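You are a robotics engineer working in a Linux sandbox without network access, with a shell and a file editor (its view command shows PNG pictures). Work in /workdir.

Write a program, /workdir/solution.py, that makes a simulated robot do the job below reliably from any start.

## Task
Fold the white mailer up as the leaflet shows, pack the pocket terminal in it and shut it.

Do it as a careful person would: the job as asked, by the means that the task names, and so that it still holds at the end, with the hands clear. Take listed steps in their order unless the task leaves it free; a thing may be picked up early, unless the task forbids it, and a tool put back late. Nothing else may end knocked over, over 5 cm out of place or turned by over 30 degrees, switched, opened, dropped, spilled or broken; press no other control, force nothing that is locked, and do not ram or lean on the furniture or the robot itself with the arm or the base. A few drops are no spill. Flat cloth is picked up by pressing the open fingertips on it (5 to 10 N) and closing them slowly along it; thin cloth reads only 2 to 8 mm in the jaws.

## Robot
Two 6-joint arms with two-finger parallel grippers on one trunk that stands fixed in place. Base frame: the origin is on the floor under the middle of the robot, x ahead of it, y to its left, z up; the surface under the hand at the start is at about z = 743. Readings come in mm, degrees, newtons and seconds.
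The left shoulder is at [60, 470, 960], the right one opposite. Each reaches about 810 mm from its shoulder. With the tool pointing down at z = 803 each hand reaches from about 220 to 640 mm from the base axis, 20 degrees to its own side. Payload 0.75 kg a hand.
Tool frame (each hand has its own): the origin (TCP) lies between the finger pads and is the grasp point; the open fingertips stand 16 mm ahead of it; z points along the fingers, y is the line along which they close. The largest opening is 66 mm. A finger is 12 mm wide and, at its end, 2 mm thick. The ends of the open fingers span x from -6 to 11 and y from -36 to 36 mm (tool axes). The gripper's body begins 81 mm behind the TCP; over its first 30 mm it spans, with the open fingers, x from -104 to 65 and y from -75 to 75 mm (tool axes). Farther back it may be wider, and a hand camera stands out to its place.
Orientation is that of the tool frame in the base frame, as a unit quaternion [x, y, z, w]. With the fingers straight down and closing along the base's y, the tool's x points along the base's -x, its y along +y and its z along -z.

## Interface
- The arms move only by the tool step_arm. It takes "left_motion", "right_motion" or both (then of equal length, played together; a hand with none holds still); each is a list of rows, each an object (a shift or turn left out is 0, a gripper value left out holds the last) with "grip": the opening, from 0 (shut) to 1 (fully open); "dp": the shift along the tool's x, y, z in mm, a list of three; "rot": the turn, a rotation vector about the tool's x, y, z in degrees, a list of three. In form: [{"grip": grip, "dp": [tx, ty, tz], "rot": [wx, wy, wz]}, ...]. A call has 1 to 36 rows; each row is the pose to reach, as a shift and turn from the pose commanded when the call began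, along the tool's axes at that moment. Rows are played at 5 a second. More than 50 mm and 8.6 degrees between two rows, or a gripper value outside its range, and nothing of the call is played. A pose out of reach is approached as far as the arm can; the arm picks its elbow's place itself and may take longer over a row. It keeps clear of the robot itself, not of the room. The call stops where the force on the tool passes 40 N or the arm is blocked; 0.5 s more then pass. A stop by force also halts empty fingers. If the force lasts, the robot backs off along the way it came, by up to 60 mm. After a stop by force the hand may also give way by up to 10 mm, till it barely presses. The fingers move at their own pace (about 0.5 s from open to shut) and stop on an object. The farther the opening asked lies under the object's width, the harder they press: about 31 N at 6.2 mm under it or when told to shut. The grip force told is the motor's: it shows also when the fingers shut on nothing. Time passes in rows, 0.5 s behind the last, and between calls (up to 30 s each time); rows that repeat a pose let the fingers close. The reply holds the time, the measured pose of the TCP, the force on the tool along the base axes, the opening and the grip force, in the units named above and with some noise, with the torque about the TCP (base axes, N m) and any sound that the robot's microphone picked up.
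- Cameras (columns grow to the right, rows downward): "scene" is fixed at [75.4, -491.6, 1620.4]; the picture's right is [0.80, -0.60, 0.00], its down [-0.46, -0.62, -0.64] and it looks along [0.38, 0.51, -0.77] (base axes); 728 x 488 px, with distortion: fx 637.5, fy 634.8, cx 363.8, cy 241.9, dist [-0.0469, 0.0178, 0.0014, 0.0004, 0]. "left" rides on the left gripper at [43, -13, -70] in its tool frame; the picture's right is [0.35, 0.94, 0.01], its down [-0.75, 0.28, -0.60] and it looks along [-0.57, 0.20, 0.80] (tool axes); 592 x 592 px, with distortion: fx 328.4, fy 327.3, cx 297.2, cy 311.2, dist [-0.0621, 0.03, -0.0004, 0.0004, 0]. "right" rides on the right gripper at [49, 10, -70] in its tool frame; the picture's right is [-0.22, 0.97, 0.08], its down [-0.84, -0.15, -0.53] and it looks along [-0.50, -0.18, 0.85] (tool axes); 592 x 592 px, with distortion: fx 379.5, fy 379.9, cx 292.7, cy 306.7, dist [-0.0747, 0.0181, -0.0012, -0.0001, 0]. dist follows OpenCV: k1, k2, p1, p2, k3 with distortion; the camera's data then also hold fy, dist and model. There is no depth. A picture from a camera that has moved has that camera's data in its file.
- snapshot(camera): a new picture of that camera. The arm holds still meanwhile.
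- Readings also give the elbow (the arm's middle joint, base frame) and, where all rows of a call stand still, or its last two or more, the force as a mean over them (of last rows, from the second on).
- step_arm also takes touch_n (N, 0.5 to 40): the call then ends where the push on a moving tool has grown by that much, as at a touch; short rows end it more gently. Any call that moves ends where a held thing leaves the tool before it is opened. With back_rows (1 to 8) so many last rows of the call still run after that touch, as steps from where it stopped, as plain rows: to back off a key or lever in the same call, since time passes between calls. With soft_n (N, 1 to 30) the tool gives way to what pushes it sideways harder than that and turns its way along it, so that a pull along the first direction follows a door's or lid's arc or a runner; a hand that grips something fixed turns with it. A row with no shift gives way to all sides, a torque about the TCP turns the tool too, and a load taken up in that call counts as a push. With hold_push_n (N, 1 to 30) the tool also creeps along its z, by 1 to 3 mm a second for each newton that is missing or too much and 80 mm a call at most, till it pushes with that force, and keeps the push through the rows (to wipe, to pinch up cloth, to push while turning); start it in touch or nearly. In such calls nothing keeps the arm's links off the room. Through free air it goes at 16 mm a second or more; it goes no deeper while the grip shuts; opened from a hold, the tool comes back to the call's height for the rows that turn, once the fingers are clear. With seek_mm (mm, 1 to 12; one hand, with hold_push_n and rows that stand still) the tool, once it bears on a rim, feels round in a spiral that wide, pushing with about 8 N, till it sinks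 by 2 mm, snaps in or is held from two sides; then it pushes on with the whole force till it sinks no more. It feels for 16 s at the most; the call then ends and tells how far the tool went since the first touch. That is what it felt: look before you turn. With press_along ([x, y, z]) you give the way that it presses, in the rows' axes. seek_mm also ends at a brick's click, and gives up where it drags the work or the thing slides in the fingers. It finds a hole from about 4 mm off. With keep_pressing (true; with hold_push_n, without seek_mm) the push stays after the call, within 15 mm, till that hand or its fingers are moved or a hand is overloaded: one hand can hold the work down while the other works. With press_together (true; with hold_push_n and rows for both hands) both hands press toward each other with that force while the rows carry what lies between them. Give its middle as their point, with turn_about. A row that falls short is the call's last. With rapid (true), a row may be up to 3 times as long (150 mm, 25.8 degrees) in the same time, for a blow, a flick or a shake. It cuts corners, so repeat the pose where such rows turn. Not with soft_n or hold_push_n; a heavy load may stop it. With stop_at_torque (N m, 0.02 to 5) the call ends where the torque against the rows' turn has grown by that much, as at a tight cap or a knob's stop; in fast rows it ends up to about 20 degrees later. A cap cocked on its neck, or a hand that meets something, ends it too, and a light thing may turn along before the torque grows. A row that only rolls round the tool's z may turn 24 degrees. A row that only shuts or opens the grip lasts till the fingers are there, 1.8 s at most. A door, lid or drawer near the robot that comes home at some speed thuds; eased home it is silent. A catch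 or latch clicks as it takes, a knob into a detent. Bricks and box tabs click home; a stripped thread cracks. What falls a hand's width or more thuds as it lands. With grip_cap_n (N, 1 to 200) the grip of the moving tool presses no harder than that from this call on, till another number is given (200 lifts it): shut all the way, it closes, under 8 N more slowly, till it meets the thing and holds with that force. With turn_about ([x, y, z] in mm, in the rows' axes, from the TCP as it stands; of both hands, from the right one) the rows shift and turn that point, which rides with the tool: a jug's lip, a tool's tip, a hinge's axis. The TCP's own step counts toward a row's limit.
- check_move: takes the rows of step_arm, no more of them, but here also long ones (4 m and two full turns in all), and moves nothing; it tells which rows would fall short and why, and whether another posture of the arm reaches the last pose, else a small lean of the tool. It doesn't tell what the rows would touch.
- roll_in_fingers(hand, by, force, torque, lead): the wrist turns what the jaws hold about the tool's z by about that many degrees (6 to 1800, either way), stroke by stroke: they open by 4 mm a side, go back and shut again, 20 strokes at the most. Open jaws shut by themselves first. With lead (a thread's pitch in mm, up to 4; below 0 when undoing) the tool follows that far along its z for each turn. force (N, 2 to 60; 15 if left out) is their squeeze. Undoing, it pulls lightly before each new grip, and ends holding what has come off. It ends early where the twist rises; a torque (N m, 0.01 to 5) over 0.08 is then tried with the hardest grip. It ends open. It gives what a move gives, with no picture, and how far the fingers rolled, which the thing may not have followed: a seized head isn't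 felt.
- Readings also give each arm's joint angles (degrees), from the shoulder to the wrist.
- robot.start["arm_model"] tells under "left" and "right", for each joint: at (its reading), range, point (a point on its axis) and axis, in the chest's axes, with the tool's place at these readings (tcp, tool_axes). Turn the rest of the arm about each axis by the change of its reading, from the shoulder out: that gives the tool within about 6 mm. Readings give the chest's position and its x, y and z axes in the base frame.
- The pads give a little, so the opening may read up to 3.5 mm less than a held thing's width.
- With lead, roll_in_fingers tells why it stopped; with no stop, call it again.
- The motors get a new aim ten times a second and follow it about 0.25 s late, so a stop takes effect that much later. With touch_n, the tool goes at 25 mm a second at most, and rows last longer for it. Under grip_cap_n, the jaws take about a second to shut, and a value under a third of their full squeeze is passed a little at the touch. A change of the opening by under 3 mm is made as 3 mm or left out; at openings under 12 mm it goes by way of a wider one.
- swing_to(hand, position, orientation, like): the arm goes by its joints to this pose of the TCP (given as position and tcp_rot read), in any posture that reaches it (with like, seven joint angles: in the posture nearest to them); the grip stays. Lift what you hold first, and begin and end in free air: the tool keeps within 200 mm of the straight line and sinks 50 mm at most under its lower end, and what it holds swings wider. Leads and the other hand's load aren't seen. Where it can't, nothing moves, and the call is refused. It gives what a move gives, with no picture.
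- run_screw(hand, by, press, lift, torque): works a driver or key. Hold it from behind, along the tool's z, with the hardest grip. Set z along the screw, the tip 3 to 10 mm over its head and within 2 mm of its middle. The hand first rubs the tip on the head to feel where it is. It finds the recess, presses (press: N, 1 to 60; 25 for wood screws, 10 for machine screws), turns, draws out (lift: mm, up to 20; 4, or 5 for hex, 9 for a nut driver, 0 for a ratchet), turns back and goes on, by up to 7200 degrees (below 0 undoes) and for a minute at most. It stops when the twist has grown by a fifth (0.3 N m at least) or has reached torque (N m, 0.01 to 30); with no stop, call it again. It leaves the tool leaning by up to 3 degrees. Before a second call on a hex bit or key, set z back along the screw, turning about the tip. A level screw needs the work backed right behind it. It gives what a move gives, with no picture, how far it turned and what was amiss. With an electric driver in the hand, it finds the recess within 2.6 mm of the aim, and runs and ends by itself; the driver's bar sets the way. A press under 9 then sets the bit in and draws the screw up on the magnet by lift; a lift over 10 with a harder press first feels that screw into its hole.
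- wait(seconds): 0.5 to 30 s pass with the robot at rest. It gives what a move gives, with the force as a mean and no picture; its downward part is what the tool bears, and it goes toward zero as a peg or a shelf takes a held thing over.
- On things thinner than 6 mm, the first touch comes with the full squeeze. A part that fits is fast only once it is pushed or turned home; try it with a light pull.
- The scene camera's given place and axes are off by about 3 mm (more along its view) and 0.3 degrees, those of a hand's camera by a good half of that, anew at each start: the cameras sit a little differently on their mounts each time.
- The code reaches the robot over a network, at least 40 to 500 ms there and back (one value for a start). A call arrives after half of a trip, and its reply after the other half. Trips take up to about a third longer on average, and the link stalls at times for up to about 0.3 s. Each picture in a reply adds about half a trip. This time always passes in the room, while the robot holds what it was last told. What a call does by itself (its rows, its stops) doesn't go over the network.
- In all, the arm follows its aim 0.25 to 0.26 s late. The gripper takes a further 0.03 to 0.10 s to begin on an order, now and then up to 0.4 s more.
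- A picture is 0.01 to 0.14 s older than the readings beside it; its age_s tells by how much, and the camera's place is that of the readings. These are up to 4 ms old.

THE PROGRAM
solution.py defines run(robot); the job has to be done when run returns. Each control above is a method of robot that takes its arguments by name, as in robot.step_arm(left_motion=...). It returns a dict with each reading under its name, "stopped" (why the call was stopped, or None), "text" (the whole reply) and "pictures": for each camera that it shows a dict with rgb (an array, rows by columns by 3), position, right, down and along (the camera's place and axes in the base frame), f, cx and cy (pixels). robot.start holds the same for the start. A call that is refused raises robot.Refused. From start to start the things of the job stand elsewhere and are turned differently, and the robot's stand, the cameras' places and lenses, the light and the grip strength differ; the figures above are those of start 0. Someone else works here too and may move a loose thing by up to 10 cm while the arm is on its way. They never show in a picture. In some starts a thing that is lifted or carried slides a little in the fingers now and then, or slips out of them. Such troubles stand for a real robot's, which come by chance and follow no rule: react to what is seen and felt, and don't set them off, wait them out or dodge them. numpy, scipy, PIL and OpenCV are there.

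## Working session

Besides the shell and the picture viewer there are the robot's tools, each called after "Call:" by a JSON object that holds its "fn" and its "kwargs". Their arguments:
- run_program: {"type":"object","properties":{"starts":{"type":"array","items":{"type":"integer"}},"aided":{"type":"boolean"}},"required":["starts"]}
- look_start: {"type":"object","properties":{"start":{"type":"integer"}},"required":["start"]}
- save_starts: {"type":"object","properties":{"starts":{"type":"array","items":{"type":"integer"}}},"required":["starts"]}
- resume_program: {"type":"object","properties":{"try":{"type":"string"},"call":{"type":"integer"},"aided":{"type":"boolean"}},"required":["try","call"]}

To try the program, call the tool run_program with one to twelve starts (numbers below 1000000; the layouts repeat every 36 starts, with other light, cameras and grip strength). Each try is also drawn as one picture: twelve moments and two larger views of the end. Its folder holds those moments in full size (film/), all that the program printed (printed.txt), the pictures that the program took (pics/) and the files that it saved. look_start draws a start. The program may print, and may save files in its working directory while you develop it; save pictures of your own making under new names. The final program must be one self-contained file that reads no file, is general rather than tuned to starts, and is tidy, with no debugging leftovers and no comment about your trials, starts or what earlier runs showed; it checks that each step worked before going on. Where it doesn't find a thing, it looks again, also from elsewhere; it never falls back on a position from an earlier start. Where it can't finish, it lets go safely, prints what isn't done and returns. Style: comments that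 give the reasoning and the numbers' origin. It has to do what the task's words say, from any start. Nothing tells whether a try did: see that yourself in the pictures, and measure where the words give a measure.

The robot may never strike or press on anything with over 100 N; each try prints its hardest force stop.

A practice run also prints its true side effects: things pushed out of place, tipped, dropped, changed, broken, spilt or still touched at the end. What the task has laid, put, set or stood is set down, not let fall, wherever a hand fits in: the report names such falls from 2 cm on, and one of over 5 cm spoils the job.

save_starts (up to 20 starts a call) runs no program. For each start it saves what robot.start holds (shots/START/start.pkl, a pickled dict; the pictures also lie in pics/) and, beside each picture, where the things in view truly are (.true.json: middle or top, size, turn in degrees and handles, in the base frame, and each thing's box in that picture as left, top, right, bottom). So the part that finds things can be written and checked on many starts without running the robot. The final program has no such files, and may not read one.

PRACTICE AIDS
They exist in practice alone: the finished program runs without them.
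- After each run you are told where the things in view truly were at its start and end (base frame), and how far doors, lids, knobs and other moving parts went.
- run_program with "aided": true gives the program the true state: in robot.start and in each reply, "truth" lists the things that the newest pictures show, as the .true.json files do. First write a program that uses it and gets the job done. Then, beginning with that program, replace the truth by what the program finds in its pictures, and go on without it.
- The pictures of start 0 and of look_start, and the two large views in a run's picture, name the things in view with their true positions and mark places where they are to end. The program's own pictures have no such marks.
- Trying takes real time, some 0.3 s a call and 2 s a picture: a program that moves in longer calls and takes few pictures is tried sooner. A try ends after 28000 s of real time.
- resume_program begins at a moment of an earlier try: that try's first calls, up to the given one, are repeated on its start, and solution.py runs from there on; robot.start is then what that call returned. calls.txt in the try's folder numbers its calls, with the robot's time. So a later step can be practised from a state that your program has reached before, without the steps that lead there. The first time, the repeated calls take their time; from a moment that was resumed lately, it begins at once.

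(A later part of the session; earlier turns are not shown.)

```bash
cd /workdir && cat src/c_vision.py src/d_room.py
```

```text
# ------------------------------------------------------------------------------------ vision

class View:
    """One picture with its camera, and its pixels sorted into card, table and dark things."""

    def __init__(self, picture, arm):
        self.lens, self.arm, self.q = picture, arm, arm.q
        axes = np.array([picture['right'], picture['down'], picture['along']], float).T
        self.mount = inverse(arm.tool(arm.q)) @ pose(Rotation.from_matrix(axes).as_matrix(),
                                                     picture['position'])
        # White things are always in view, and they are the reddest: they set exposure and cast.
        rgb = cv2.GaussianBlur(np.asarray(picture['rgb'], np.float32), (0, 0), .8)
        red = rgb[..., 0]
        self.rgb = rgb / np.median(rgb[red >= np.percentile(red, 90)], axis=0)
        self.red = self.rgb[..., 0]
        # The table is green to blue, the robot nearly black.
        self.table = self.rgb[..., 1:].max(-1) * .85 - self.red > .07
        self.card = (self.red > .45) & ~self.table
        dark = (~self.card & ~self.table).astype(np.uint8)
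        self.dark = cv2.dilate(cv2.erode(dark, disc(3)), disc(7)) > 0
        self.evidence = self.card.astype(np.float32) - self.table

    @cached_property
    def edges(self):
        """For each of eight directions, how near each pixel is to an edge that runs so (0 to 1)."""
        smooth = cv2.GaussianBlur(self.red, (0, 0), .6) * 125  # slopes in thousandths of white
        across, down = cv2.Sobel(smooth, -1, 1, 0), cv2.Sobel(smooth, -1, 0, 1)
        running, reach = atan2(across, -down), 3.5 if self.q is None else 6
        nearness = np.zeros((8, *smooth.shape), np.float32)
        for slope, worth in ((22, .75), (50, 1)):  # faint edges may be the card's ribs
            found = cv2.Canny(np.int16(across), np.int16(down), slope * .6, slope, L2gradient=True)
            for k, layer in enumerate(nearness):
                others = (found == 0) | (abs(wrap(2 * running - 45 * k)) > 45)
                distance = cv2.distanceTransform(np.uint8(others), cv2.DIST_L2, 3)
                np.maximum(layer, worth * (1 - distance / reach), out=layer)
        return np.moveaxis(nearness, 0, -1)

    def camera(self, error=None):
        """The camera's true pose, given the errors of its arm's readings."""
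        error = self.arm.error if error is None else error
        return self.arm.true_tool(self.q, error) @ self.mount @ nudge(error[-6:])

    def pixels(self, points, camera=None):
        """Columns and rows of points; those beside or behind the lens get a pixel far outside."""
        local = apply(inverse(self.camera() if camera is None else camera), points)
        depth = np.maximum(local[..., 2], 1)
        x, y = local[..., 0] / depth, local[..., 1] / depth
        k1, k2, p1, p2, k3 = self.lens['dist']
        r = x * x + y * y
        radial = 1 + r * (k1 + r * (k2 + r * k3))
        column = self.lens['f'] * (x * radial + 2 * p1 * x * y + p2 * (r + 2 * x * x))
        row = self.lens['fy'] * (y * radial + p1 * (r + 2 * y * y) + 2 * p2 * x * y)
        pixels = np.stack([column + self.lens['cx'], row + self.lens['cy']], -1)
        return np.where(((r < 2.5) & (depth > 1))[..., None], pixels, -999.)

    def from_above(self, image, points):
        """An image of this view, resampled on a grid of points; it is 0 where it has none."""
        return cv2.remap(image.astype(np.float32), self.pixels(points).astype(np.float32), None,
                         cv2.INTER_LINEAR)

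    def bare(self, points):
        """Which points of a grid show the table's very tint; other blue things are 0.05 off it."""
        table = self.from_above(cv2.erode(self.table.astype(np.uint8), disc(1)), points) > .99
        if not table.any():
            return table
        rgb = self.from_above(self.rgb, points)
        tint = rgb / (rgb.sum(-1, keepdims=True) + 1e-6)
        return table & (np.linalg.norm(tint - np.median(tint[table], axis=0), axis=-1) < .03)


def disc(radius):
    return cv2.getStructuringElement(cv2.MORPH_ELLIPSE, (2 * radius + 1, 2 * radius + 1))


def lookup(image, pixels, beyond=0, *layer):
    column, row = np.rint(pixels[..., 0]).astype(int), np.rint(pixels[..., 1]).astype(int)
    inside = (column >= 0) & (row >= 0) & (column < image.shape[1]) & (row < image.shape[0])
    return np.where(inside, image[(row * inside, column * inside, *layer)], beyond)


def best_match(points, scores, yaws):
    """The best of the maps scores(yaw), which lie centred on a grid: score and x, y, yaw."""
    best = (-np.inf, 0, 0, 0)
    for yaw in yaws:
        scored = scores(yaw)
        _, score, _, (column, row) = cv2.minMaxLoc(scored)
        border = (len(points) - len(scored)) // 2
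        best = max(best, (score, *points[row + border, column + border, :2], yaw))
    return best[0], vec(*best[1:])


def slide(image, template):
    return cv2.matchTemplate(image, template.astype(np.float32), cv2.TM_CCORR)


def spot_blank(view, table, yaws=range(-180, 180, 5)):
    """The share of the flat blank that fits in one view, and roughly where that is."""
    around = grid(np.arange(-300, 301, 6), np.arange(-300, 301, 6))
    points = grid(np.arange(-150, 1000, 6), np.arange(-700, 850, 6), table)
    image = view.from_above(view.evidence, points)

    def scores(yaw):  # card inside the outline, and table in a band around it
        distance = off_blank(around @ rot(z=yaw))
        inside, band = distance < 0, (distance > 0) & (distance < 25)
        return slide(image, (inside / inside.sum() - band / band.sum()) / 2)
    return best_match(points, scores, yaws)


# A camera's pose in the flat blank's frame, with the matrix that turns an error of that pose into
# standard deviations; `rest` numbers the place where the blank lay.
Sighting = namedtuple('Sighting', 'view camera whitener rest')


def sight_blank(view, camera, rest):
    """Fit a camera's pose to the flat blank's rim, beginning at a guess; None if it won't fit."""
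    rim, outward = EDGE[RIM] + [0, 0, CARD / 2], EDGE_NORMAL[RIM]
    for reach in (40, 24, 12, 6, 3, 3):  # pixels searched to either side of the expected edge
        pixels = view.pixels(rim, camera)
        along = view.pixels(rim + np.cross(outward, (0, 0, 1)), camera) - pixels
        normal = along[:, ::-1] * [1, -1] / (np.linalg.norm(along, axis=1)[:, None] + 1e-9)
        offsets = np.arange(-reach - 1, reach + 1.1, .5)
        line = pixels[:, None] + normal[:, None] * offsets[:, None]
        red = map_coordinates(view.red, [line[..., 1], line[..., 0]], order=1, cval=np.nan)
        fall = np.nan_to_num(red[:, :-2] - red[:, 2:])
        fall *= lookup(view.table, line[:, 1:-1] + 5 * normal[:, None])
        peak = np.clip(fall.argmax(1), 1, fall.shape[1] - 2)
        before, at, after = (fall[np.arange(len(peak)), peak + k] for k in (-1, 0, 1))
        between = np.clip((before - after) / (before - 2 * at + after - 1e-9) / 2, -1, 1)
        edge = pixels + normal * (offsets[peak + 1] + between / 2)[:, None]
        found = (at > .06) & ~lookup(view.dark, edge, True)
        if found.sum() < 50:
            return None

        def misses(six):
            miss = view.pixels(rim[found], camera @ nudge(six)) - edge[found]
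            return np.r_[(miss * normal[found]).sum(1), six * .002 * reach]
        fit = least_squares(misses, np.zeros(6), loss='cauchy', f_scale=reach / 6)
        camera = camera @ nudge(fit.x)
    if (abs(fit.fun) < 1).sum() < .6 * (~lookup(view.dark, pixels, True)).sum():
        return None
    # Half a pixel for the edges, plus the play of the joints that no calibration takes out.
    spread = np.linalg.inv(fit.jac.T @ fit.jac) * .5 ** 2 + np.diag([.1 ** 2] * 3 + [.4 ** 2] * 3)
    return Sighting(view, camera, np.linalg.inv(np.linalg.cholesky(spread)), rest)


def calibrate(arms, sightings, table):
    """Fit the arms' errors to all sightings; gives the blank's last place and the table's height.

    The readings are off by several degrees, which is 10 to 20 mm at the fingertips. The blank is
    a large flat target of known shape, so a few views in different postures bring that to 1 mm.
    """
    places = {s.rest: place_of(s.view.camera() @ inverse(s.camera)) for s in sightings}
    guess = [arm.error for arm in arms] + list(places.values()) + [[table]]
    cuts = np.cumsum([len(part) for part in guess])

    def misses(values):
        parts = dict(zip(arms + list(places), np.split(values, cuts)))
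        return np.concatenate(
            [parts[arm] / arm.ERROR_SIZE for arm in arms]
            + [s.whitener @ difference(planar(*parts[s.rest], values[-1]) @ s.camera,
                                       s.view.camera(parts[s.view.arm])) for s in sightings])

    fit = least_squares(misses, np.concatenate(guess), x_scale='jac', ftol=1e-3)
    if abs(fit.fun).max() > 12:
        raise Setback('the views of the blank disagree')
    for arm, error in zip(arms, np.split(fit.x, cuts)):
        arm.error = error
    return fit.x[-4:-1], fit.x[-1]


def crowding(pixels, lengths, reach=8.):
    """How many edges run through each of these pixels; each stands for a piece of that length."""
    pairs = KDTree(pixels).query_pairs(reach, output_type='ndarray')
    this, other = np.r_[pairs, pairs[:, ::-1]].T
    overlap = 1 - np.linalg.norm(pixels[this] - pixels[other], axis=1) / reach
    return np.maximum((lengths + np.bincount(this, overlap * lengths[other], len(pixels))) / reach, 1)


def agreement(mailer, views, places, fold):
    """How well the mailer so folded fits the views, at each place: in all, and for its length.

    An edge in plain sight gains where the picture has one like it, and loses where it has none;
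    edges that fall together count as one. A face loses under the table, or where table shows.
    """
    frames, places = mailer.panel_frames(fold), np.atleast_2d(places)
    middle = planar(*places.mean(0), mailer.table)
    edge, face = folded(frames, EDGE, EDGE_PANEL), folded(frames, FACE, FACE_PANEL)
    onward = folded(frames, EDGE + np.cross(EDGE_NORMAL, (0, 0, EDGE_SPACING)), EDGE_PANEL)
    shows = ~EDGE_IS_CREASE | (abs(vec(0, *fold.values()))[EDGE_PANEL] > 25)
    matched, length, bare = 0, 1, 3 * (face[:, 2] < -3).sum()
    for view in views:
        camera = view.camera()
        local = inverse(middle) @ camera
        seen = shows & unhidden(frames, edge, local[:3, 3])
        here = view.pixels(edge[seen], local)
        across, down = (view.pixels(onward[seen], local) - here).T
        direction, piece = np.rint(atan2(down, across) / 22.5).astype(int) % 8, np.hypot(across, down)
        edges, faces = (view.pixels(placed(places, points, mailer.table), camera)
                        for points in (edge[seen], face[::2]))
        weight = (np.minimum(piece / EDGE_SPACING, 1) / crowding(here, piece)
                  * ~lookup(view.dark, edges, True))
        matched = matched + (weight * lookup(view.edges, edges, 0, direction)).sum(1)
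        length, bare = length + weight.sum(1), bare + lookup(view.table, faces).sum(1)
    return matched - .35 * length - bare, matched / length


def track(mailer, views, expected):
    """Fit the mailer's place and folds to the views, and tell whether they fit well.

    `expected` holds the angles that some creases have if the last moves did what they should.
    """
    def slid(place, fold, *rounds):
        for step, count in rounds:  # a turn of 0.4 degrees moves the outer panels by 1 mm
            steps = np.array(list(product(range(-count, count + 1), repeat=3))) * step * (1, 1, .4)
            parts = np.array_split(place + steps, 1 + len(steps) // 400)
            scores = np.concatenate([agreement(mailer, views, part, fold)[0] for part in parts])
            place = place + steps[scores.argmax()]
        return place

    def bent(place, fold, name, angles):  # a crease keeps its angle unless the views speak against it
        def merit(trial):
            return agreement(mailer, views, place, trial)[0][0] - .4 * abs(trial[name] - fold[name]) ** .5
        return max(({**fold, name: angle} for angle in
                    np.unique(np.clip((fold[name], *angles), *mailer.play[name]))), key=merit)

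    def first_fit(share, rounds):
        fold = {name: angle + share * (expected.get(name, angle) - angle)
                for name, angle in mailer.fold.items()}
        place = slid(mailer.place, fold, *rounds, (2, 2))
        for name in expected:
            fold = bent(place, fold, name, np.arange(*mailer.play[name], 4))
        return agreement(mailer, views, place, fold)[0][0], place, fold

    mailer.play = {**dict.fromkeys(expected, (0, 115)), **mailer.play}
    loose = [name for name in mailer.fold if np.ptp(mailer.play.get(name, 0))]
    # Close by first, then as far as someone else may have moved it.
    for rounds, least in (([(4, 4)], .66), ([(9, 13), (4, 2)], .55)):
        _, place, fold = max((first_fit(share, rounds) for share in (1, .5, 0)[:1 + 2 * bool(expected)]),
                             key=itemgetter(0))
        for changes in (np.arange(-48, 33, 5), (-3, -2, -1, 1, 2, 3)):
            for name in loose:
                fold = bent(place, fold, name, fold[name] + vec(*changes))
            place = slid(place, fold, (1.2, 2), (.4, 2))
        if agreement(mailer, views, place, fold)[1][0] > least:
            mailer.place, mailer.fold = place, fold
            return True
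    return False


TERMINAL = vec(140, 58, 27)  # length, width, height


def off_terminal(place, points):
    """How far points lie outside of the footprint of a terminal at this place."""
    return (abs(apply(inverse(planar(*place)), points)[..., :2]) - TERMINAL[:2] / 2).max(-1)


def terminal_face(points):
    """The terminal's face as brightness: white with a dark screen and five rows of three keys."""
    def block(x, y, half_x, half_y):
        return np.clip(.5 - np.maximum(abs(x) - half_x, abs(y) - half_y) / 2, 0, 1)
    x, y = points[..., 0], points[..., 1]
    row, column = np.clip(np.rint((x + 34.7) / 12.15), -2, 2), np.clip(np.rint(y / 15.5), -1, 1)
    return (.4 + .6 * block(x, y, *TERMINAL[:2] / 2) - .85 * block(x - 27, y, 27, 23.5)
            - .7 * block(x + 34.7 - 12.15 * row, y - 15.5 * column, 4.3, 6.5))


def spot_terminal(view, table):
    """How well the terminal's face correlates with a view (1 at best), and its x, y and yaw."""
    def search(xs, ys, yaws, rise=0.):
        span = np.arange(-78, 78.1, xs[1] - xs[0])
        points, around = grid(xs, ys, table + TERMINAL[2] + rise), grid(span, span)
        shown = np.float32(view.from_above(np.ones_like(view.red), points) > .99)
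        image = view.from_above(view.rgb.min(-1) - .4, points) * shown

        def scores(yaw):  # only the part of the face that is in the picture counts
            local = around @ rot(z=yaw)
            inside = (abs(local[..., :2]) < TERMINAL[:2] / 2).all(-1)
            weights = inside - .8 * (abs(local - (27, 0, 0)) < (25, 21, 1)).all(-1)  # the screen glares
            face, weights = terminal_face(local), weights / weights.sum()
            share = np.maximum(slide(shown, weights), .01)

            def mean(picture, pattern=1.):
                return slide(picture, pattern * weights) / share
            seen, drawn = mean(image), mean(shown, face)
            # The floor under the picture's variance keeps plain surfaces from matching.
            spread = (mean(image ** 2) - seen ** 2 + .08 ** 2) * (mean(shown, face ** 2) - drawn ** 2)
            return (share > .65) * (mean(image, face) - seen * drawn) / np.sqrt(abs(spread) + 1e-6)
        return best_match(points, scores, yaws)

    _, (x, y, yaw) = search(np.arange(100, 850, 3.), np.arange(-650, 700, 3.), range(-180, 180, 6))
    span = np.arange(-86., 87)  # from close by, a few mm in the camera's height spoil the match
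    return max((search(x + span, y + span, yaw + np.arange(-4, 5), rise) for rise in range(-9, 10, 3)),
               key=itemgetter(0))


# ------------------------------------------------------------------------- room on the table

# Both hands reach all sides of the mailer only near the robot's middle line. The left hand does
# the work behind the back wall, so the mailer lies a little to the left and turns its back that way.
WORK_Y, WORK_YAW = 55., -88.


class Room:
    """A map of how far each place on the table is from anything that has to stay untouched."""

    CELL = 4.
    CELLS = grid(np.arange(100, 900, CELL), np.arange(-700, 700, CELL))

    def __init__(self, views, mailer, terminal):
        free = np.any([view.bare(self.CELLS + [0, 0, mailer.table]) for view in views], axis=0)
        free |= off_blank(apply(inverse(mailer.frame), self.CELLS)) < 8
        free |= off_terminal(terminal, self.CELLS) < 25  # with the table that it hides
        free = cv2.medianBlur(free.astype(np.uint8), 3)
        self.distance = self.CELL * (cv2.distanceTransform(free, cv2.DIST_L2, 5)
                                     - cv2.distanceTransform(1 - free, cv2.DIST_L2, 5))

    def clearance(self, points):
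        return lookup(self.distance, (points - self.CELLS[0, 0]) / self.CELL, -99.)

    def work_place(self):
        """The place on the work line that is far enough from the platform and the table's edge."""
        ears = grid((-155, 155), (-76,)).reshape(-1, 3)  # a finger presses on the table there
        places = np.array([(x, WORK_Y, WORK_YAW) for x in range(362, 388, 5)])
        return places[np.minimum(self.clearance(placed(places, ears)).min(1), 10).argmax()]

    def parking_places(self, terminal, mailer, work):
        """Places where the terminal is out of the way, the best first; none if it already is."""
        places = np.array([terminal, *product(range(260, 641, 15), range(-480, 601, 15),
                                              range(0, 180, 30))])
        jaws = placed(places, grid((-20, 20), (-45, 45)).reshape(-1, 3))
        body = placed(places, grid(np.linspace(-70, 70, 7), (-29, 0, 29)).reshape(-1, 3))
        x, y, _ = np.moveaxis(apply(inverse(planar(*work)), body), -1, 0)
        # Leaning hands sweep low to 340 mm beside the floor's middle, but not right of the lid.
        off_work = np.maximum(abs(x) - 340, np.minimum(x - 190, y - 100))
        off_mailer = off_blank(apply(inverse(mailer.frame), body))
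        margin = np.hstack([self.clearance(jaws), self.clearance(body), off_work,
                            off_mailer - 10]).min(1)
        if margin[0] > 0:
            return []
        merit = np.minimum(margin, 25) - .03 * np.linalg.norm(places[:, :2] - terminal[:2], axis=1)
        if margin.max() <= 0:
            raise Setback('there is no room for the terminal')
        return [places[k] for k in np.argsort(-merit) if margin[k] > 0]


# One fingertip pushes the flat blank at `point` of its rim, where `inward` is the rim's normal;
# `path` holds the places that the blank passes, in the frame of the place where it began.
Push = namedtuple('Push', 'point inward path')


def list_pushes(step=12., steps=12):
    """Pushes on the straight parts of the rim, square to it and 20 degrees to either side.

    Friction is spread evenly under the blank. So the middle of its area moves along the force, and
    it turns by the force's moment over the squared radius of gyration.
    """
    middle = FACE.mean(0) * [1, 1, 0]
    gyration = FACE[:, :2].var(0).sum()
    contacts = ((145.4, -76, 180), (203.5, 0, 180), (145.4, 76, 180), (132, 177, 180),
                (110, 205.3, -110), (182, 52.3, -93), (182, -52.3, 93), (55, -107.5, 90))
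    pushes = []
    for (x, y, normal), side, slant in product(contacts, SIDES, (-20, 0, 20)):
        point, inward = vec(x * side, y, 0), vec(cos(normal) * side, sin(normal), 0)
        force = rot(z=slant) @ inward
        spin = np.cross(point - middle, force) / gyration
        scale = step / np.linalg.norm(force + np.cross(spin, point - middle))
        motion = shift(*middle + force * scale) @ pose(rot(*np.degrees(spin * scale))) @ shift(*-middle)
        pushes.append(Push(point, inward, np.array(
            [place_of(np.linalg.matrix_power(motion, k)) for k in range(steps + 1)])))
    return pushes


PUSHES = list_pushes()
FOOTPRINT = EDGE[RIM][::4]


def off_line(places):
    """How far (mm) places of the flat blank are from those at which the folding can begin."""
    x, y, yaw = np.moveaxis(places, -1, 0)
    return np.linalg.norm(np.maximum([260 - x, abs(y - WORK_Y) - 10,
                                      2.5 * (abs(wrap(yaw - WORK_YAW)) - 2)], 0), axis=0)


def plan_push(room, place, terminal, shoulders, failed):
    """The first of up to four pushes that bring the blank to its line: side, push and places."""
    def leeway(points):
        return np.minimum(room.clearance(points), off_terminal(terminal, points)).min(-1)

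    def blank_leeway(places):  # its front may overhang the table's edge, but not its floor
        rim, middle = placed(places, FOOTPRINT), placed(places, np.zeros((1, 3)))
        return np.minimum.reduce([room.clearance(np.maximum(rim, middle - (0, 999, 0))).min(1),
                                  room.clearance(middle[:, 0]) - 65,
                                  off_terminal(terminal, rim).min(1)])

    least = min(blank_leeway(place)[0] - 1, 12)
    places, firsts, best = place[None], [None], (off_line(place), None)
    for count in range(4):
        options = []
        for push in PUSHES:
            if count == 0 and any(push is other for other in failed):
                continue
            paths = placed(places, push.path)
            paths[..., 2] += places[:, 2:]
            flat = paths.reshape(-1, 3)
            # Under the fingertip as it lands, the wrist, and the two ends of the fingers' rail.
            hand = placed(flat, push.point + np.outer((-10, 10, -60, 105), push.inward))
            reach = np.linalg.norm(hand[:, 1, None, :2] - shoulders[:, :2], axis=-1)
            reach = reach.reshape(len(places), -1, 2)
            sides = reach[:, 3].argmin(-1)
            fine = ((blank_leeway(flat) >= least) & (leeway(hand[:, :1]) > 15)
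                    & (hand[:, 2:, 0].min(1) > PLATFORM_FRONT + 30)).reshape(len(places), -1)
            fine = np.logical_and.accumulate(fine & (reach[range(len(places)), :, sides] < 580), 1)
            misses = off_line(paths)
            options += [(misses[k, n], paths[k, n],
                         firsts[k] or (SIDES[sides[k]], push, paths[k, 1:n + 1]))
                        for k, n in zip(*np.nonzero(fine)) if n]
        # Keep the best one of each kind of outcome, so that detours stay in the race.
        kinds = {}
        for option in sorted(options, key=lambda option: option[0]):
            kinds.setdefault(tuple(np.rint(option[1] / (20, 20, 8))), option)
        if not kinds:
            break
        misses, places, firsts = zip(*list(kinds.values())[:120])
        places = np.array(places)
        if misses[0] + 5 * count < best[0]:
            best = misses[0] + 5 * count, firsts[0]
    if best[1] is None:
        raise Setback('no push brings the blank nearer to the middle')
    return best[1]
```

```bash
cd /workdir && sed -n 1,290p src/e_hand.py
```

```text
# --------------------------------------------------------------------------- what a hand does

WALL_Y, WALL_HEIGHT = 56., 53.  # the long walls' creases, and the lid's crease above the table
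EAR_X, WING_X, LID_DEPTH = 93.4, 87.6, 109.6  # the creases of the ears, the wings and the flap
UP, OUT, IN = vec(0, 0, 1), vec(1, 0, 0), vec(-1, 0, 0)
TO_FRONT, TO_BACK = vec(0, -1, 0), vec(0, 1, 0)


def crease_force(angle, lever, rest=0.):
    """The push that holds a long crease: 3.5 N mm a degree, and it keeps 55 % of its deepest fold."""
    return 3.5 * np.clip(angle - rest, 0, .45 * angle + 5) / lever


def wall_axes(end, angle):
    """The directions up along a long wall, and square to it towards the inside."""
    return vec(0, end * cos(angle), sin(angle)), vec(0, -end * sin(angle), cos(angle))


class Hand:
    """One hand's moves, in the mailer's frame as the right hand makes them; the left mirrors them.

    Each move begins with a swing to a place beside the mailer and, unless it holds something, ends
    at one. The leans keep the gripper's body off the standing panels and the table.
    """

    def __init__(self, side, job):
        self.side, self.job = side, job
        self.rig, self.arm, self.mailer = job.rig, job.rig.arms[side], job.mailer

    def aim(self, at, wrist, camera, opening=OPEN, finger=None, force=(0, 0, 0), rows=1):
        """`wrist` and `camera` are the directions in which these stand from the fingertips.

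        With `finger`, `at` is meant for the pad of the finger that stands in that direction.
        """
        mirror = vec(self.side, 1, 1)
        z, camera = -unit(wrist) * mirror, camera * mirror
        x = unit(camera - (camera @ z) * z)
        y, at = np.cross(z, x), vec(*at) * mirror
        if finger is not None:
            at -= y * np.sign(y @ (finger * mirror)) * opening / 2
        frame = self.mailer.frame
        return Aim(frame @ pose(np.array([x, y, z]).T, at), opening,
                   frame[:3, :3] @ (force * mirror), rows)

    def poke(self, at, tilt, towards, roll, force=(0, 0, 0), rows=2):
        """An aim for shut fingers; the camera is underneath, then rolled about the fingers."""
        wrist = lean(tilt, towards)
        return self.aim(at, wrist, rot(*wrist * roll) @ lean(tilt + 90, towards), 0, None, force, rows)

    def beside(self, aim, x=0., y=0., z=0., **changes):
        return moved(aim, *self.mailer.frame[:3, :3] @ vec(x * self.side, y, z), **changes)

    def with_mailer_at(self, place, aim):
        """The aim as it would be if the mailer lay at another place."""
        motion = planar(*place, self.mailer.table) @ inverse(self.mailer.frame)
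        return aim._replace(pose=motion @ aim.pose, force=motion[:3, :3] @ aim.force)

    def tip(self):
        """Where the fingertips are, by the arm's readings."""
        return apply(inverse(self.mailer.frame), self.arm.tip()[:3, 3]) * (self.side, 1, 1)

    def move(self, *aims):
        self.rig.move(self.arm, aims)

    def follow(self, aims, rest):
        """Play aims one by one and make up for what the soft arm misses; then play the rest."""
        extra, most = np.zeros(3), vec(15, 15, 4)
        for aim in aims:
            self.move(aim._replace(pose=shift(*extra) @ aim.pose))
            extra = np.clip(extra + .7 * (aim.pose - self.arm.tip())[:3, 3], -most, most)
        self.move(*[aim._replace(pose=shift(*extra) @ aim.pose) for aim in rest])

    def check_pinch(self):
        if self.arm.width < .4:  # the jaws read 1 mm on the card
            raise Setback(f'the {self.arm.name} hand has missed the card')

    def swing(self, *aims):
        """Go by the joints to the first aim, in a posture that also serves for the others."""
        arm = self.arm
        q = arm.posture(aims)
        if q is None:
            raise Setback(f'a place is out of the {arm.name} arm\'s reach')
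        gaps = [self.job.headroom(arm.hull(row)) for row in np.linspace(arm.planned, q, 12)]
        if min(gaps) < min(gaps[0], gaps[-1], 40) - 10:  # the hand would dip: turn it aloft
            self.rig.park(arm)
            self.rig.turn_joints(arm, np.r_[arm.PARKED, q[3:]])
        self.rig.turn_joints(arm, q)

    def perform(self, *parts, pause=0.):
        """Swing to the first aim and play the rest, resting between the parts."""
        self.swing(*[aim for part in parts for aim in part])
        jaws_ready = abs(parts[0][0].opening - self.arm.aim.opening) < 25
        self.move(parts[0][0]._replace(rows=0 if jaws_ready else 3), *parts[0][1:])
        for part in parts[1:]:
            self.rig.call('wait', seconds=pause)
            self.move(*part)

    def view(self, target, wrist=lean(20), camera=OUT, distance=210.):
        """A picture of a point of the table (base frame), from as near as the arm reaches."""
        aim = self.with_mailer_at((*target[:2], WORK_YAW), self.aim((0, 0, 0), wrist, camera))
        # The clear part of the picture is centred 24 degrees off the fingers, away from the camera.
        aim = aim._replace(pose=aim.pose @ shift(.44 * distance - 5, 0, -distance))
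        for _ in range(15):
            if self.arm.posture([aim], margin=8) is None:
                aim = moved(aim, *40 * unit((350, -300 * self.side) - aim.pose[:2, 3]))
        if abs(difference(self.arm.aim.pose, aim.pose)).max() > 8:
            self.swing(aim)
        if self.arm.aim.opening < OPEN:
            self.move(aim._replace(rows=3))
        return self.rig.picture(self.arm)

    def withdraw(self):
        """Let go and back out along the fingers, then upwards, as far as the arm can."""
        here = moved(self.arm.aim, rows=3)
        if self.job.headroom(self.arm.hull(self.arm.q)) > 40:
            return
        ajar = here._replace(opening=min(OPEN, max(self.arm.width + 8, 24)))
        back = ajar._replace(pose=shift(0, 0, 15) @ here.pose @ shift(0, 0, -60))
        for aim in (ajar, back, self.beside(back, 50, 0, 50), self.beside(back, 120, 0, 90)):
            try:
                self.move(aim)
            except Setback as setback:
                print(f'while the {self.arm.name} hand withdrew, {setback}')

    # ---- moving and holding the mailer

    def push(self, push, places):
        """Slide the flat blank through the places, with shut fingertips on the table at its rim."""
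        point, inward = push.point * (self.side, 1, 1), push.inward * (self.side, 1, 1)
        for tilt, camera in product((0, 12, 22, 32), (-inward, inward)):  # the fingertips trail
            def at(gap, z, force=0., rows=1):
                return self.aim(point - (gap + 5) * inward + (z + 5 * sin(tilt)) * UP,
                                cos(tilt) * UP + sin(tilt) * inward, camera, 0, None, -force * UP, rows)

            sliding = [self.with_mailer_at(place, at(0, 0, 3)) for place in places]
            route = [at(9, 110), at(9, 15, rows=4), at(9, 0, 3, 3), *sliding,
                     *[self.with_mailer_at(places[-1], aim)
                       for aim in (at(6, 0, rows=2), at(10, 15), at(10, 110))]]
            if self.arm.posture(route) is not None and self.arm.can_slide(
                    self.arm.joints(route[2].pose), (sliding[0].pose - at(0, 0).pose)[:3, 3]):
                return self.perform(route)
        raise Setback(f'the {self.arm.name} arm has no posture for the push')

    def hold_down(self, x, y, force, opening, wrist):
        """Press lightly first, then add what the reading lacks: the joints' friction adds up to 8 N."""
        press = self.aim((x, y, 4.5), wrist, wrist - UP, opening, force=-10 * UP, rows=3)
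        self.perform([self.beside(press, max(0, 170 - x), 0, 110), moved(press, z=60),
                      moved(press, z=12), moved(press, rows=2), press])
        self.move(press._replace(force=-np.clip(10 + force - self.arm.force[2], 10, force) * UP))

    def hold_floor(self):
        """Press on the floor hard enough that the other hand's 16 N on an ear don't shift it."""
        self.hold_down(30, max(0, 272 - self.mailer.place[0]), 22, 30, lean(20))

    def hold_behind_front_wall(self):
        """Press nearly in line with the push on the front wall, so that it can't turn the mailer."""
        self.hold_down(16, 28, 18, 20, lean(31, -10))

    def hold_side_flap(self, force):
        """Press on the flat inner wall; the spread fingers keep the mailer from turning."""
        self.hold_down(162, 0, force, OPEN, lean(25))

    def lift_off(self):
        here = self.arm.aim
        self.move(moved(here, z=10, rows=2), moved(here, z=65),
                  self.beside(here, 190 - self.tip()[0], 0, 110))

    def at_front_wall(self, angle, up, opening, rows=1):
        return self.aim(vec(42, -WALL_Y, 1) + up * wall_axes(FRONT, angle)[0], lean(35), IN, opening,
                        rows=rows)

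    def grip_front_wall(self):
        """Take the front wall from above, which also stands it upright."""
        at, angle = self.at_front_wall, self.mailer.fold['wall', FRONT]
        wide = 30 + abs(90 - angle) / 2
        over = moved(at(angle, 36, wide), z=36)
        self.perform([self.beside(over, 140, 0, 60), over, at(angle, 28, wide, 3),
                      at((angle + 90) / 2, 26, 22), at(90, 26, 12), at(90, 26, 0, 3)])
        self.check_pinch()

    def release_front_wall(self):
        """Follow the wall as it springs back, or it would push the light mailer away."""
        at, angle = self.at_front_wall, min(self.mailer.fold['wall', FRONT] + 4, 88)
        wide = 35 + (90 - angle) / 2
        over = moved(at(angle, 36, wide), z=36)
        self.move(at(89, 26, 12), at((angle + 90) / 2, 26, 22, 2), at(angle, 28, wide, 2), over,
                  self.beside(over, 140, 0, 70, opening=OPEN))
        self.mailer.fold['wall', FRONT] = angle

    def carry_mailer(self, place):
        """Bring the gripped mailer to a place, just clear of the table."""
        here, there = self.arm.aim, self.with_mailer_at(place, self.arm.aim)
        step = abs(difference(self.mailer.frame, planar(*place, self.mailer.table)))
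        if step[2] > 2.5 or step.max() > 7:
            self.move(moved(here, z=5), moved(there, z=5, rows=6), moved(there, rows=2))
            self.mailer.place = vec(*place)

    # ---- the long walls and their ears

    def lift_ear(self, end):
        """Bend a flat ear up by its edge: pushed with 16 N, the edge sticks to the pad."""
        def at(x, z, force=(0, 0, 0), rows=1):
            return self.aim((x, 76 * end, z), lean(6), TO_FRONT, finger=OUT, force=force, rows=rows)

        edge = EAR_X + 52
        self.perform([at(190, 120), at(edge + 7, 15), at(edge + 7, 0, (0, 0, -4), 3),
                      at(edge, 0, (-16, 0, -4), 3), at(edge, 0, (-16, 0, 4), 5),
                      *[at(EAR_X + 52 * cos(a), 52 * sin(a), (-13 * cos(a), 0, -6.5 * sin(a)))
                        for a in (30, 48)], at(150, 45, rows=2), at(190, 110)])

    def at_wall(self, end, x, angle, slope, sweep, opening=OPEN, up=38., rows=2):
        """The lower pad under a wall; the hand slopes out of the wall's plane and sweeps in it."""
        along, inward = wall_axes(end, angle)
        wrist = cos(slope) * (cos(sweep) * OUT + sin(sweep) * along) + sin(slope) * inward
        force = crease_force(angle, up) * (inward + IN / 2) if opening else -4 * UP
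        return self.aim(vec(x, WALL_Y * end, 1) + up * along, wrist,
                        (sin(sweep) * OUT - cos(sweep) * along) * end, opening, -inward, force, rows)

    def raise_wall(self, end, holder, place):
        """Slide a finger under the lifted ear, lever the wall up, pinch it and fold it over.

        A fingertip that rubs forward on the table jams, and one that is over 5 mm up only folds the
        ear. So it touches down just short of the crease, and goes under the wall as it rises.
        """
        at = partial(self.at_wall, end)
        levering = {BACK: ((85, 17, 34, 4), (82, 30, 28, 10), (80, 45, 18, 18), (80, 60, 0, 29)),
                    FRONT: ((85, 17, 38, 3), (80, 30, 35, 10), (78, 45, 28, 20), (78, 60, 17, 32),
                            (78, 76, 0, 45))}[end]
        x, angle, *grip = levering[-1]
        route = [moved(at(190, 0, 40, 0, up=24), z=80), moved(at(158, 0, 40, 0, up=24), z=15),
                 moved(at(155, 0, 40, 0, up=24), z=4.5, rows=3),
                 moved(at(138, 0, 40, 0, up=27), z=4.5, rows=2),
                 moved(at(108, 0, 40, 0, up=41), z=6, rows=3, force=UP),
                 moved(at(102, 0, 40, 0, up=41), rows=3, force=-2.5 * UP),
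                 at(90, 5, 39, 0, up=41, rows=4), *[at(*row, rows=3) for row in levering],
                 *[at(x, angle, *grip, opening, rows=1) for opening in (55, 44, 33, 22, 12)],
                 at(x, angle, *grip, 0, rows=3)]
        # Beyond 116 degrees the pinching finger would meet the floor.
        folding = [at(x, 116, *grip, 0, rows=10), at(x, max(angle, 66), *grip, 0, rows=6)]
        self.swing(*route, *folding)
        self.move(*route)
        self.check_pinch()
        holder.lift_off()
        self.move(*folding)
        self.carry_mailer(place)
        ajar = moved(self.arm.aim, opening=50, rows=3)
        self.move(ajar, self.beside(ajar, 85, 0, 20), self.beside(ajar, 130, 0, 80, opening=OPEN))

    def crease_front_wall(self, deepest):
        """Push the raised wall far over with the outer pad of open jaws, and ease it back."""
        rest = np.clip(self.mailer.fold['wall', FRONT], 40, 85)

        def at(angle, gap=0., rows=2):
            along, inward = wall_axes(FRONT, angle)
            return self.aim(vec(40, -WALL_Y, 1) + 38 * along - (2 + gap) * inward, lean(35), IN, 34,
                            TO_FRONT, crease_force(angle, 38, rest) * inward * (gap == 0), rows)

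        # The pad rises more than the wall's edge does, or friction would hold the edge down.
        astride = moved(at(90, 52 * cos(rest) + 8), z=52 * sin(rest) - 58, rows=2)
        clear = moved(at(90, 14), z=35)
        self.perform([self.beside(astride, 130, 0, 100), moved(astride, z=45), astride,
                      *map(at, np.linspace(90, deepest, 7))],
                     [*map(at, (135, 120, 105)), at(90, 2), at(90, 14, 4), clear,
                      self.beside(clear, 130, 0, 70, opening=OPEN)], pause=2)

    def crease_back_wall(self, deepest):
        """Push the raised wall far over from behind the lid, and ease it back."""
        rest = max(self.mailer.fold['wall', BACK], 40)
        # By the wall's angle: the fingertips' x and height on the wall, and the hand's lean and
        # azimuth. They keep the hand behind the lid and within the arm's reach.
        table = np.array(((45, 118, 54, 65, 27), (70, 85, 68, 62, 36), (90, 70, 73, 59, 41),
                          (125, 70, 66, 50, 45), (160, 70, 64, 40, 50)))

        def at(angle, gap=0.):
            along, inward = wall_axes(BACK, angle)
            x, up, *posture = (np.interp(angle, table[:, 0], column) for column in table.T[1:])
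            return self.poke(vec(x, WALL_Y, 0) + up * along - (3 + gap) * inward, *posture, -30,
                             crease_force(angle, up, rest) * inward * (gap == 0))

        before, after = at(min(rest, 75), 15), at(80, 16)
        self.perform([self.beside(before, 120, 0, 70), self.beside(before, 80, 0, 20), before,
                      *map(at, np.linspace(rest, deepest, 9)[1:])],
                     [at(130), at(115), at(100), at(88, 5), after, self.beside(after, 90, 0, 20),
                      self.beside(after, 150, 0, 80, opening=OPEN)], pause=3)

    @staticmethod
    def behind_ear(end, angle, radius, gap, z):
        """A point outside of an upright wall's ear, and the push that holds the ear there."""
```

```bash
cd /workdir && sed -n 290,540p src/e_hand.py
```

```text
        """A point outside of an upright wall's ear, and the push that holds the ear there."""
        along, inward = vec(cos(angle), -end * sin(angle), 0), vec(-sin(angle), -end * cos(angle), 0)
        return (vec(EAR_X, WALL_Y * end, z) + radius * along - gap * inward,
                crease_force(angle, radius) / 2 * inward)  # its crease is half as stiff as a long one

    def fold_back_ear(self, deepest):
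        """Sweep the ear round its crease; the last push is low, so that it doesn't unfold the wall."""
        def at(angle, gap=4.):
            z, tilt = (np.interp(angle, (40, 100), ends) for ends in ((30, 17), (55, 48)))
            point, force = self.behind_ear(BACK, angle, 38, gap, z)
            return self.poke(point + 3 * TO_BACK, tilt, -25, 90, force * (gap == 4))

        # Come square onto the ear from well outside: fingers that meet its edge end-on jam there.
        self.perform([self.beside(at(0, 42), 100, 0, 80), self.beside(at(0, 42), 40, 0, 5), at(0, 42),
                      *map(at, np.linspace(0, deepest, 9))],
                     [at(125), at(100), at(80), at(70, 10), self.beside(at(70, 10), 50, 0, 20),
                      self.beside(at(70, 10), 110, 0, 90)], pause=3)

    def at_front_ear(self, angle, gap=12.):
        """Upright fingers beside a front ear; they are 12 mm thick at the height of its top."""
        point, force = self.behind_ear(FRONT, angle, 34, gap, 28)
        return self.aim(point, lean(12), IN, 0, None, force * (gap == 12), 2)

    def straighten_front_ear(self, deepest):
        at = self.at_front_ear
        before = at(self.mailer.fold['ear', self.side, FRONT], -25)
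        self.perform([self.beside(before, 40, 0, 110), moved(before, z=40), before, at(0, -12),
                      at(deepest, -12), at(0, -20), self.beside(at(0, -20), 40, 0, 110)])

    def fold_front_ear(self, deepest):
        at = self.at_front_ear
        before, after = at(-25, 25), at(80, 22)  # creasing the wall has bent its ears back
        self.perform([self.beside(before, 40, 0, 110), moved(before, z=40), before,
                      *map(at, np.linspace(-25, deepest, 11))],
                     [at(130), at(105), at(85), after, self.beside(after, 50, 0, 110)], pause=2)

    # ---- the side walls

    def raise_side(self, holder):
        """The holder tips the mailer by its front wall, so that fingers get under the side flap."""
        def at(x, z, rows=2):
            return self.aim((x, -8, z), lean(50), TO_FRONT, 0, rows=rows)

        route = [at(250, 110), at(224, 22), at(184, 22, 3), at(168, 48), at(140, 70), at(110, 82),
                 at(85, 85), at(145, 72, 8), at(220, 120)]
        level = holder.arm.aim._replace(rows=4)
        pivot = self.mailer.frame @ shift(-95.8 * self.side, 0, 0)
        self.swing(*route)
        self.move(route[1])
        holder.move(level._replace(
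            pose=pivot @ pose(rot(y=-10 * self.side)) @ inverse(pivot) @ level.pose))
        self.move(*route[2:4])
        holder.move(level)
        self.move(*route[4:])

    def at_side(self, x, z, tilt, opening, rows=1, force=(0, 0, 0)):
        return self.aim((x, -8, z), lean(tilt) + .1 * TO_FRONT, TO_BACK, opening, IN, force, rows)

    def roll_side(self):
        """Sweep the inner wall over the ears with the inner finger, while the outer one backs it up."""
        at = self.at_side

        def sweep(a):
            x, tilt = 91 - 38 * cos(a), np.interp(a, (-10, 20, 45, 75), (22, 20, 12, 2))
            span = 96 - x + np.interp(a, (-50, -25, -5), (14, 10, 0))
            return at(x, 53.5 - 38 * sin(a), tilt, span / cos(tilt), force=-3 * UP * (a > -20))

        def behind(a, back=0.):
            return self.aim(vec(96 + 44 * cos(a), -8, 44 * sin(a)) + back * lean(20),
                            lean(20) + .1 * TO_FRONT, TO_BACK, OPEN, OUT, rows=2)

        outer, top, inner = (self.mailer.fold[part, self.side] for part in ('outer', 'top', 'inner'))
        if top + inner < 45:  # the back of the inner finger stands the straight flap up
            route = [at(215, 120, 8, 24), at(210, 45, 8, 24, 2), at(185, 45, 8, 24, 2),
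                     at(155, 68, 10, 24, 2), at(110, 86, 15, 24, 3), at(85, 90, 22, 24, 2),
                     *map(sweep, range(-50, 76, 10))]
        else:  # it is half rolled already: take it between the jaws
            first = max(outer - 14, 7)
            route = [behind(first, 130), behind(first, 40), *map(behind, np.linspace(first, 87, 5)),
                     *map(sweep, range(-20, 76, 10))]
        self.perform(route)
        if self.tip()[2] > 32:
            raise Setback('something blocks the inner wall')
        self.move(self.pinching_side(3))

    def pinching_side(self, tilt, opening=0., rows=5):
        return self.at_side(EAR_X - 17.5 * sin(tilt) - opening / 2, 16, tilt, opening, rows)

    def rock_side(self):
        """Leaning out lifts the tabs off the floor, and leaning in drives them into their slots."""
        self.move(self.pinching_side(12))
        self.move(self.pinching_side(-17))

    def release_side(self):
        self.move(self.pinching_side(0), self.pinching_side(0, 30, 3), self.at_side(64, 100, 6, OPEN),
                  self.at_side(170, 130, 6, OPEN))

    # ---- the lid

    @staticmethod
    def lid_point(angle, x, up, inward, wall=90.):
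        """A point by the lid, which leans forward by `angle`; `wall` is the back wall's angle."""
        along, normal = wall_axes(BACK, 90 + angle)
        return vec(x, WALL_Y, 0) + WALL_HEIGHT * wall_axes(BACK, wall)[0] + up * along + inward * normal

    def at_lid(self, angle, tilt, x, up, inward, opening, rows=1, wall=90., force=(0, 0, 0)):
        """The jaws astride the lid's plane, with the front pad `inward` of it."""
        along, normal = wall_axes(BACK, 90 + angle)
        return self.aim(self.lid_point(angle, x, up, inward, wall), cos(tilt) * along + sin(tilt) * OUT,
                        IN, opening, normal, force, rows)

    def bend_lid_back(self, deepest):
        def at(angle, rows, force=0.):
            return self.aim(self.lid_point(angle, 60, 60, 3), lean(45, -25), IN, 0, None,
                            -force * wall_axes(BACK, 90 + angle)[1], rows)

        self.perform([self.beside(at(25, 1), 130, 0, 50), at(25, 1), at(0, 2, 1),
                      *[at(deepest * share / 3, 2, 2) for share in (1, 2, 3)], at(deepest * .4, 10),
                      at(10, 1), self.beside(at(10, 1), 130, 0, 60)])

    def pinch_lid(self, upright, press=0.):
        """Take the lid by its side and stand it up, on a back wall that is then upright too."""
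        def at(angle, wall, opening, rows=1, x=68, up=42, force=(0, 0, 0)):
            return self.at_lid(angle, 62, x, up, opening / 2, opening, rows, wall, force)

        wall = self.mailer.fold['wall', BACK]
        now = (self.mailer.fold['lid'] + wall - 90, wall)
        self.perform([at(*now, 40, x=190, up=90), at(*now, 40, x=150, up=70), at(*now, 40, 3),
                      at(*now, 20), at(*now, 0, 3),
                      *[at(*angles, 0, 3, force=(0, -press / 8, -press))
                        for angles in np.linspace(now, (upright, 90), 4)]])
        self.mailer.fold.update({'lid': upright, ('wall', BACK): 90.})

    def hold_back_wall(self):
        """Pull the wall to 92 degrees, where its ears meet the floor, and ease it back to 87."""
        self.pinch_lid(0, press=10)
        goal = self.tip()[1] + WALL_HEIGHT * sin(5)
        for _ in range(5):
            if abs(goal - self.tip()[1]) > 1:
                self.ease_back(.7 * (goal - self.tip()[1]))

    def ease_back(self, y):
        self.move(self.beside(self.arm.aim, 0, y, force=self.arm.aim.force, rows=2))

    def release_lid(self, upright):
        at = partial(self.at_lid, upright, 62)
        self.move(at(68, 42, 22, 44, 3), at(160, 80, 22, 44), at(200, 110, 22, 44))

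    def fold_flap(self, upright, deepest):
        """Sweep the tuck flap round its crease, with the outside of the front finger."""
        at = partial(self.at_lid, upright, 30)

        def sweep(a, rows=1):
            return at(30, LID_DEPTH + 36 * cos(a), 36 * sin(a), 44, rows)

        self.perform([at(150, 210, -16, 44), at(90, 200, -16, 44), at(30, 146, -16, 44, 2),
                      *map(sweep, np.linspace(0, deepest, 9)), sweep(90, 2), sweep(70, 2),
                      sweep(45, 2), at(120, 190, 20, 44, 2), at(190, 180, 20, 44)])

    def at_flap(self, radius, opening, rows=1):
        lid, flap = self.mailer.fold['lid'], self.mailer.fold['flap']
        along, normal = wall_axes(BACK, 90 + lid + flap)
        return self.aim(self.lid_point(lid, 25, LID_DEPTH, 0) + radius * along,
                        cos(45) * along + sin(45) * OUT, OUT, opening, rows=rows)

    def grip_flap(self):
        """Hold the lid by its folded flap, which leaves both wings free."""
        at = self.at_flap
        self.perform([self.beside(at(90, OPEN), 150), at(75, OPEN), at(22, OPEN, 3), at(22, 30),
                      at(22, 0, 3)])
        self.check_pinch()

    def release_flap(self):
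        at = self.at_flap
        self.move(at(22, 50, 3), at(75, 50, 2), self.beside(at(90, OPEN), 150))

    def fold_wing(self):
        """Sweep a wing round its crease and pinch it flat on the lid; it springs back to square."""
        at = partial(self.at_lid, self.mailer.fold['lid'], 66)

        def sweep(a):
            return at(WING_X + 33 * cos(a), 60, 33 * sin(a), 44 if a < 100 else 40 * sin(a), 2)

        self.perform([at(200, 110, -16, 44), at(WING_X + 33, 60, -16, 44, 2),
                      *map(sweep, range(0, 181, 18)), *map(sweep, (160, 140, 120)),
                      at(68, 60, 42, 48, 2), at(72, 60, 56, OPEN, 2), at(125, 80, 56, OPEN, 3),
                      at(220, 140, 56, OPEN)])

    def crease_lid(self):
        """Press the lid nearly shut from behind, so that it comes to rest half open."""
        def at(angle, force=0.):
            return self.aim(self.lid_point(angle, 25, 85, -3), lean(40, 35), UP, 0, None,
                            force * wall_axes(BACK, 90 + angle)[1])

        behind = at(min(self.mailer.fold['lid'], 0) - 15)
        self.perform([self.beside(behind, 160, 0, 60), behind, *[at(a, 1.3) for a in range(-5, 86, 10)],
                      *map(at, range(75, 20, -10)), self.beside(at(25), 160, 0, 60)])

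    def behind_back_wall(self, gap, rows=2):
        return self.aim((35, WALL_Y + gap, 44), lean(52, 36), UP, 0, rows=rows)

    def back_up(self):
        """Stand the fingertips behind the back wall, since the mailer slides under 2 N."""
        at = self.behind_back_wall
        self.perform([self.beside(at(24), 170, 0, 100), self.beside(at(24), 60, 0, 10), at(19),
                      at(4, 3)])

    def leave_back(self):
        self.move(self.behind_back_wall(19), self.beside(self.behind_back_wall(24), 170, 0, 100))

    def tuck_in(self):
        """Bend the flap in with the front finger while the rear one lowers the lid; press it home.

        At 115 degrees the flap's edge passes 12 mm behind the wall, and as far from the terminal.
        """
        rest = self.mailer.fold['lid'], self.mailer.fold['flap']

        def wrist(lid):  # the hand turns with the lid, so that the fingertips don't have to slide
            return lean(15) + sin(max(lid - 58, 0)) * TO_FRONT

        def on_flap(lid, flap):
            inward = wall_axes(BACK, 90 + lid + flap)[1]
            point = self.lid_point(lid, 0, LID_DEPTH + 28 * cos(flap), 28 * sin(flap)) - inward
            return self.aim(point, wrist(lid), IN, 51, TO_FRONT,
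                            .45 * crease_force(flap, 28, rest[1]) * inward, 3)

        def on_lid(lid, turn, down):
            return self.aim(self.lid_point(lid, 0, 55, -2), wrist(turn), IN, OPEN, TO_BACK,
                            -down * UP, 3)

        above = moved(on_flap(*rest), z=30)
        path = ((56, 65), (58, 85), (58, 100), (58, 110), (58, 115), (63, 115), (69, 115), (75, 112))
        tucking = [*[on_flap(*angles) for angles in path], on_lid(77, 72, 3), on_lid(84, 64, 5),
                   on_lid(90, 58, 8)]
        leaving = [on_lid(91, 58, 14), on_lid(90, 58, 0), moved(on_lid(90, 58, 0), z=20, rows=4),
                   self.beside(on_lid(90, 58, 0), 170, 0, 115)]
        self.swing(self.beside(above, 170, 0, 20), above, *tucking, *leaving)
        self.move(above, on_flap(*rest))
        self.follow(tucking, leaving)

    # ---- the terminal

    def at_terminal(self, place, style, z, opening, rows=1, back=0.):
        """The jaws across the terminal's width; a style is which way round, its pitch and its roll."""
        way, pitch, roll = style
        turn = rot(z=way) @ rot(180 + roll) @ rot(y=pitch)
        return Aim(planar(*place, self.mailer.table + z) @ pose(turn) @ shift(0, 0, -back), opening,
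                   np.zeros(3), rows)
```

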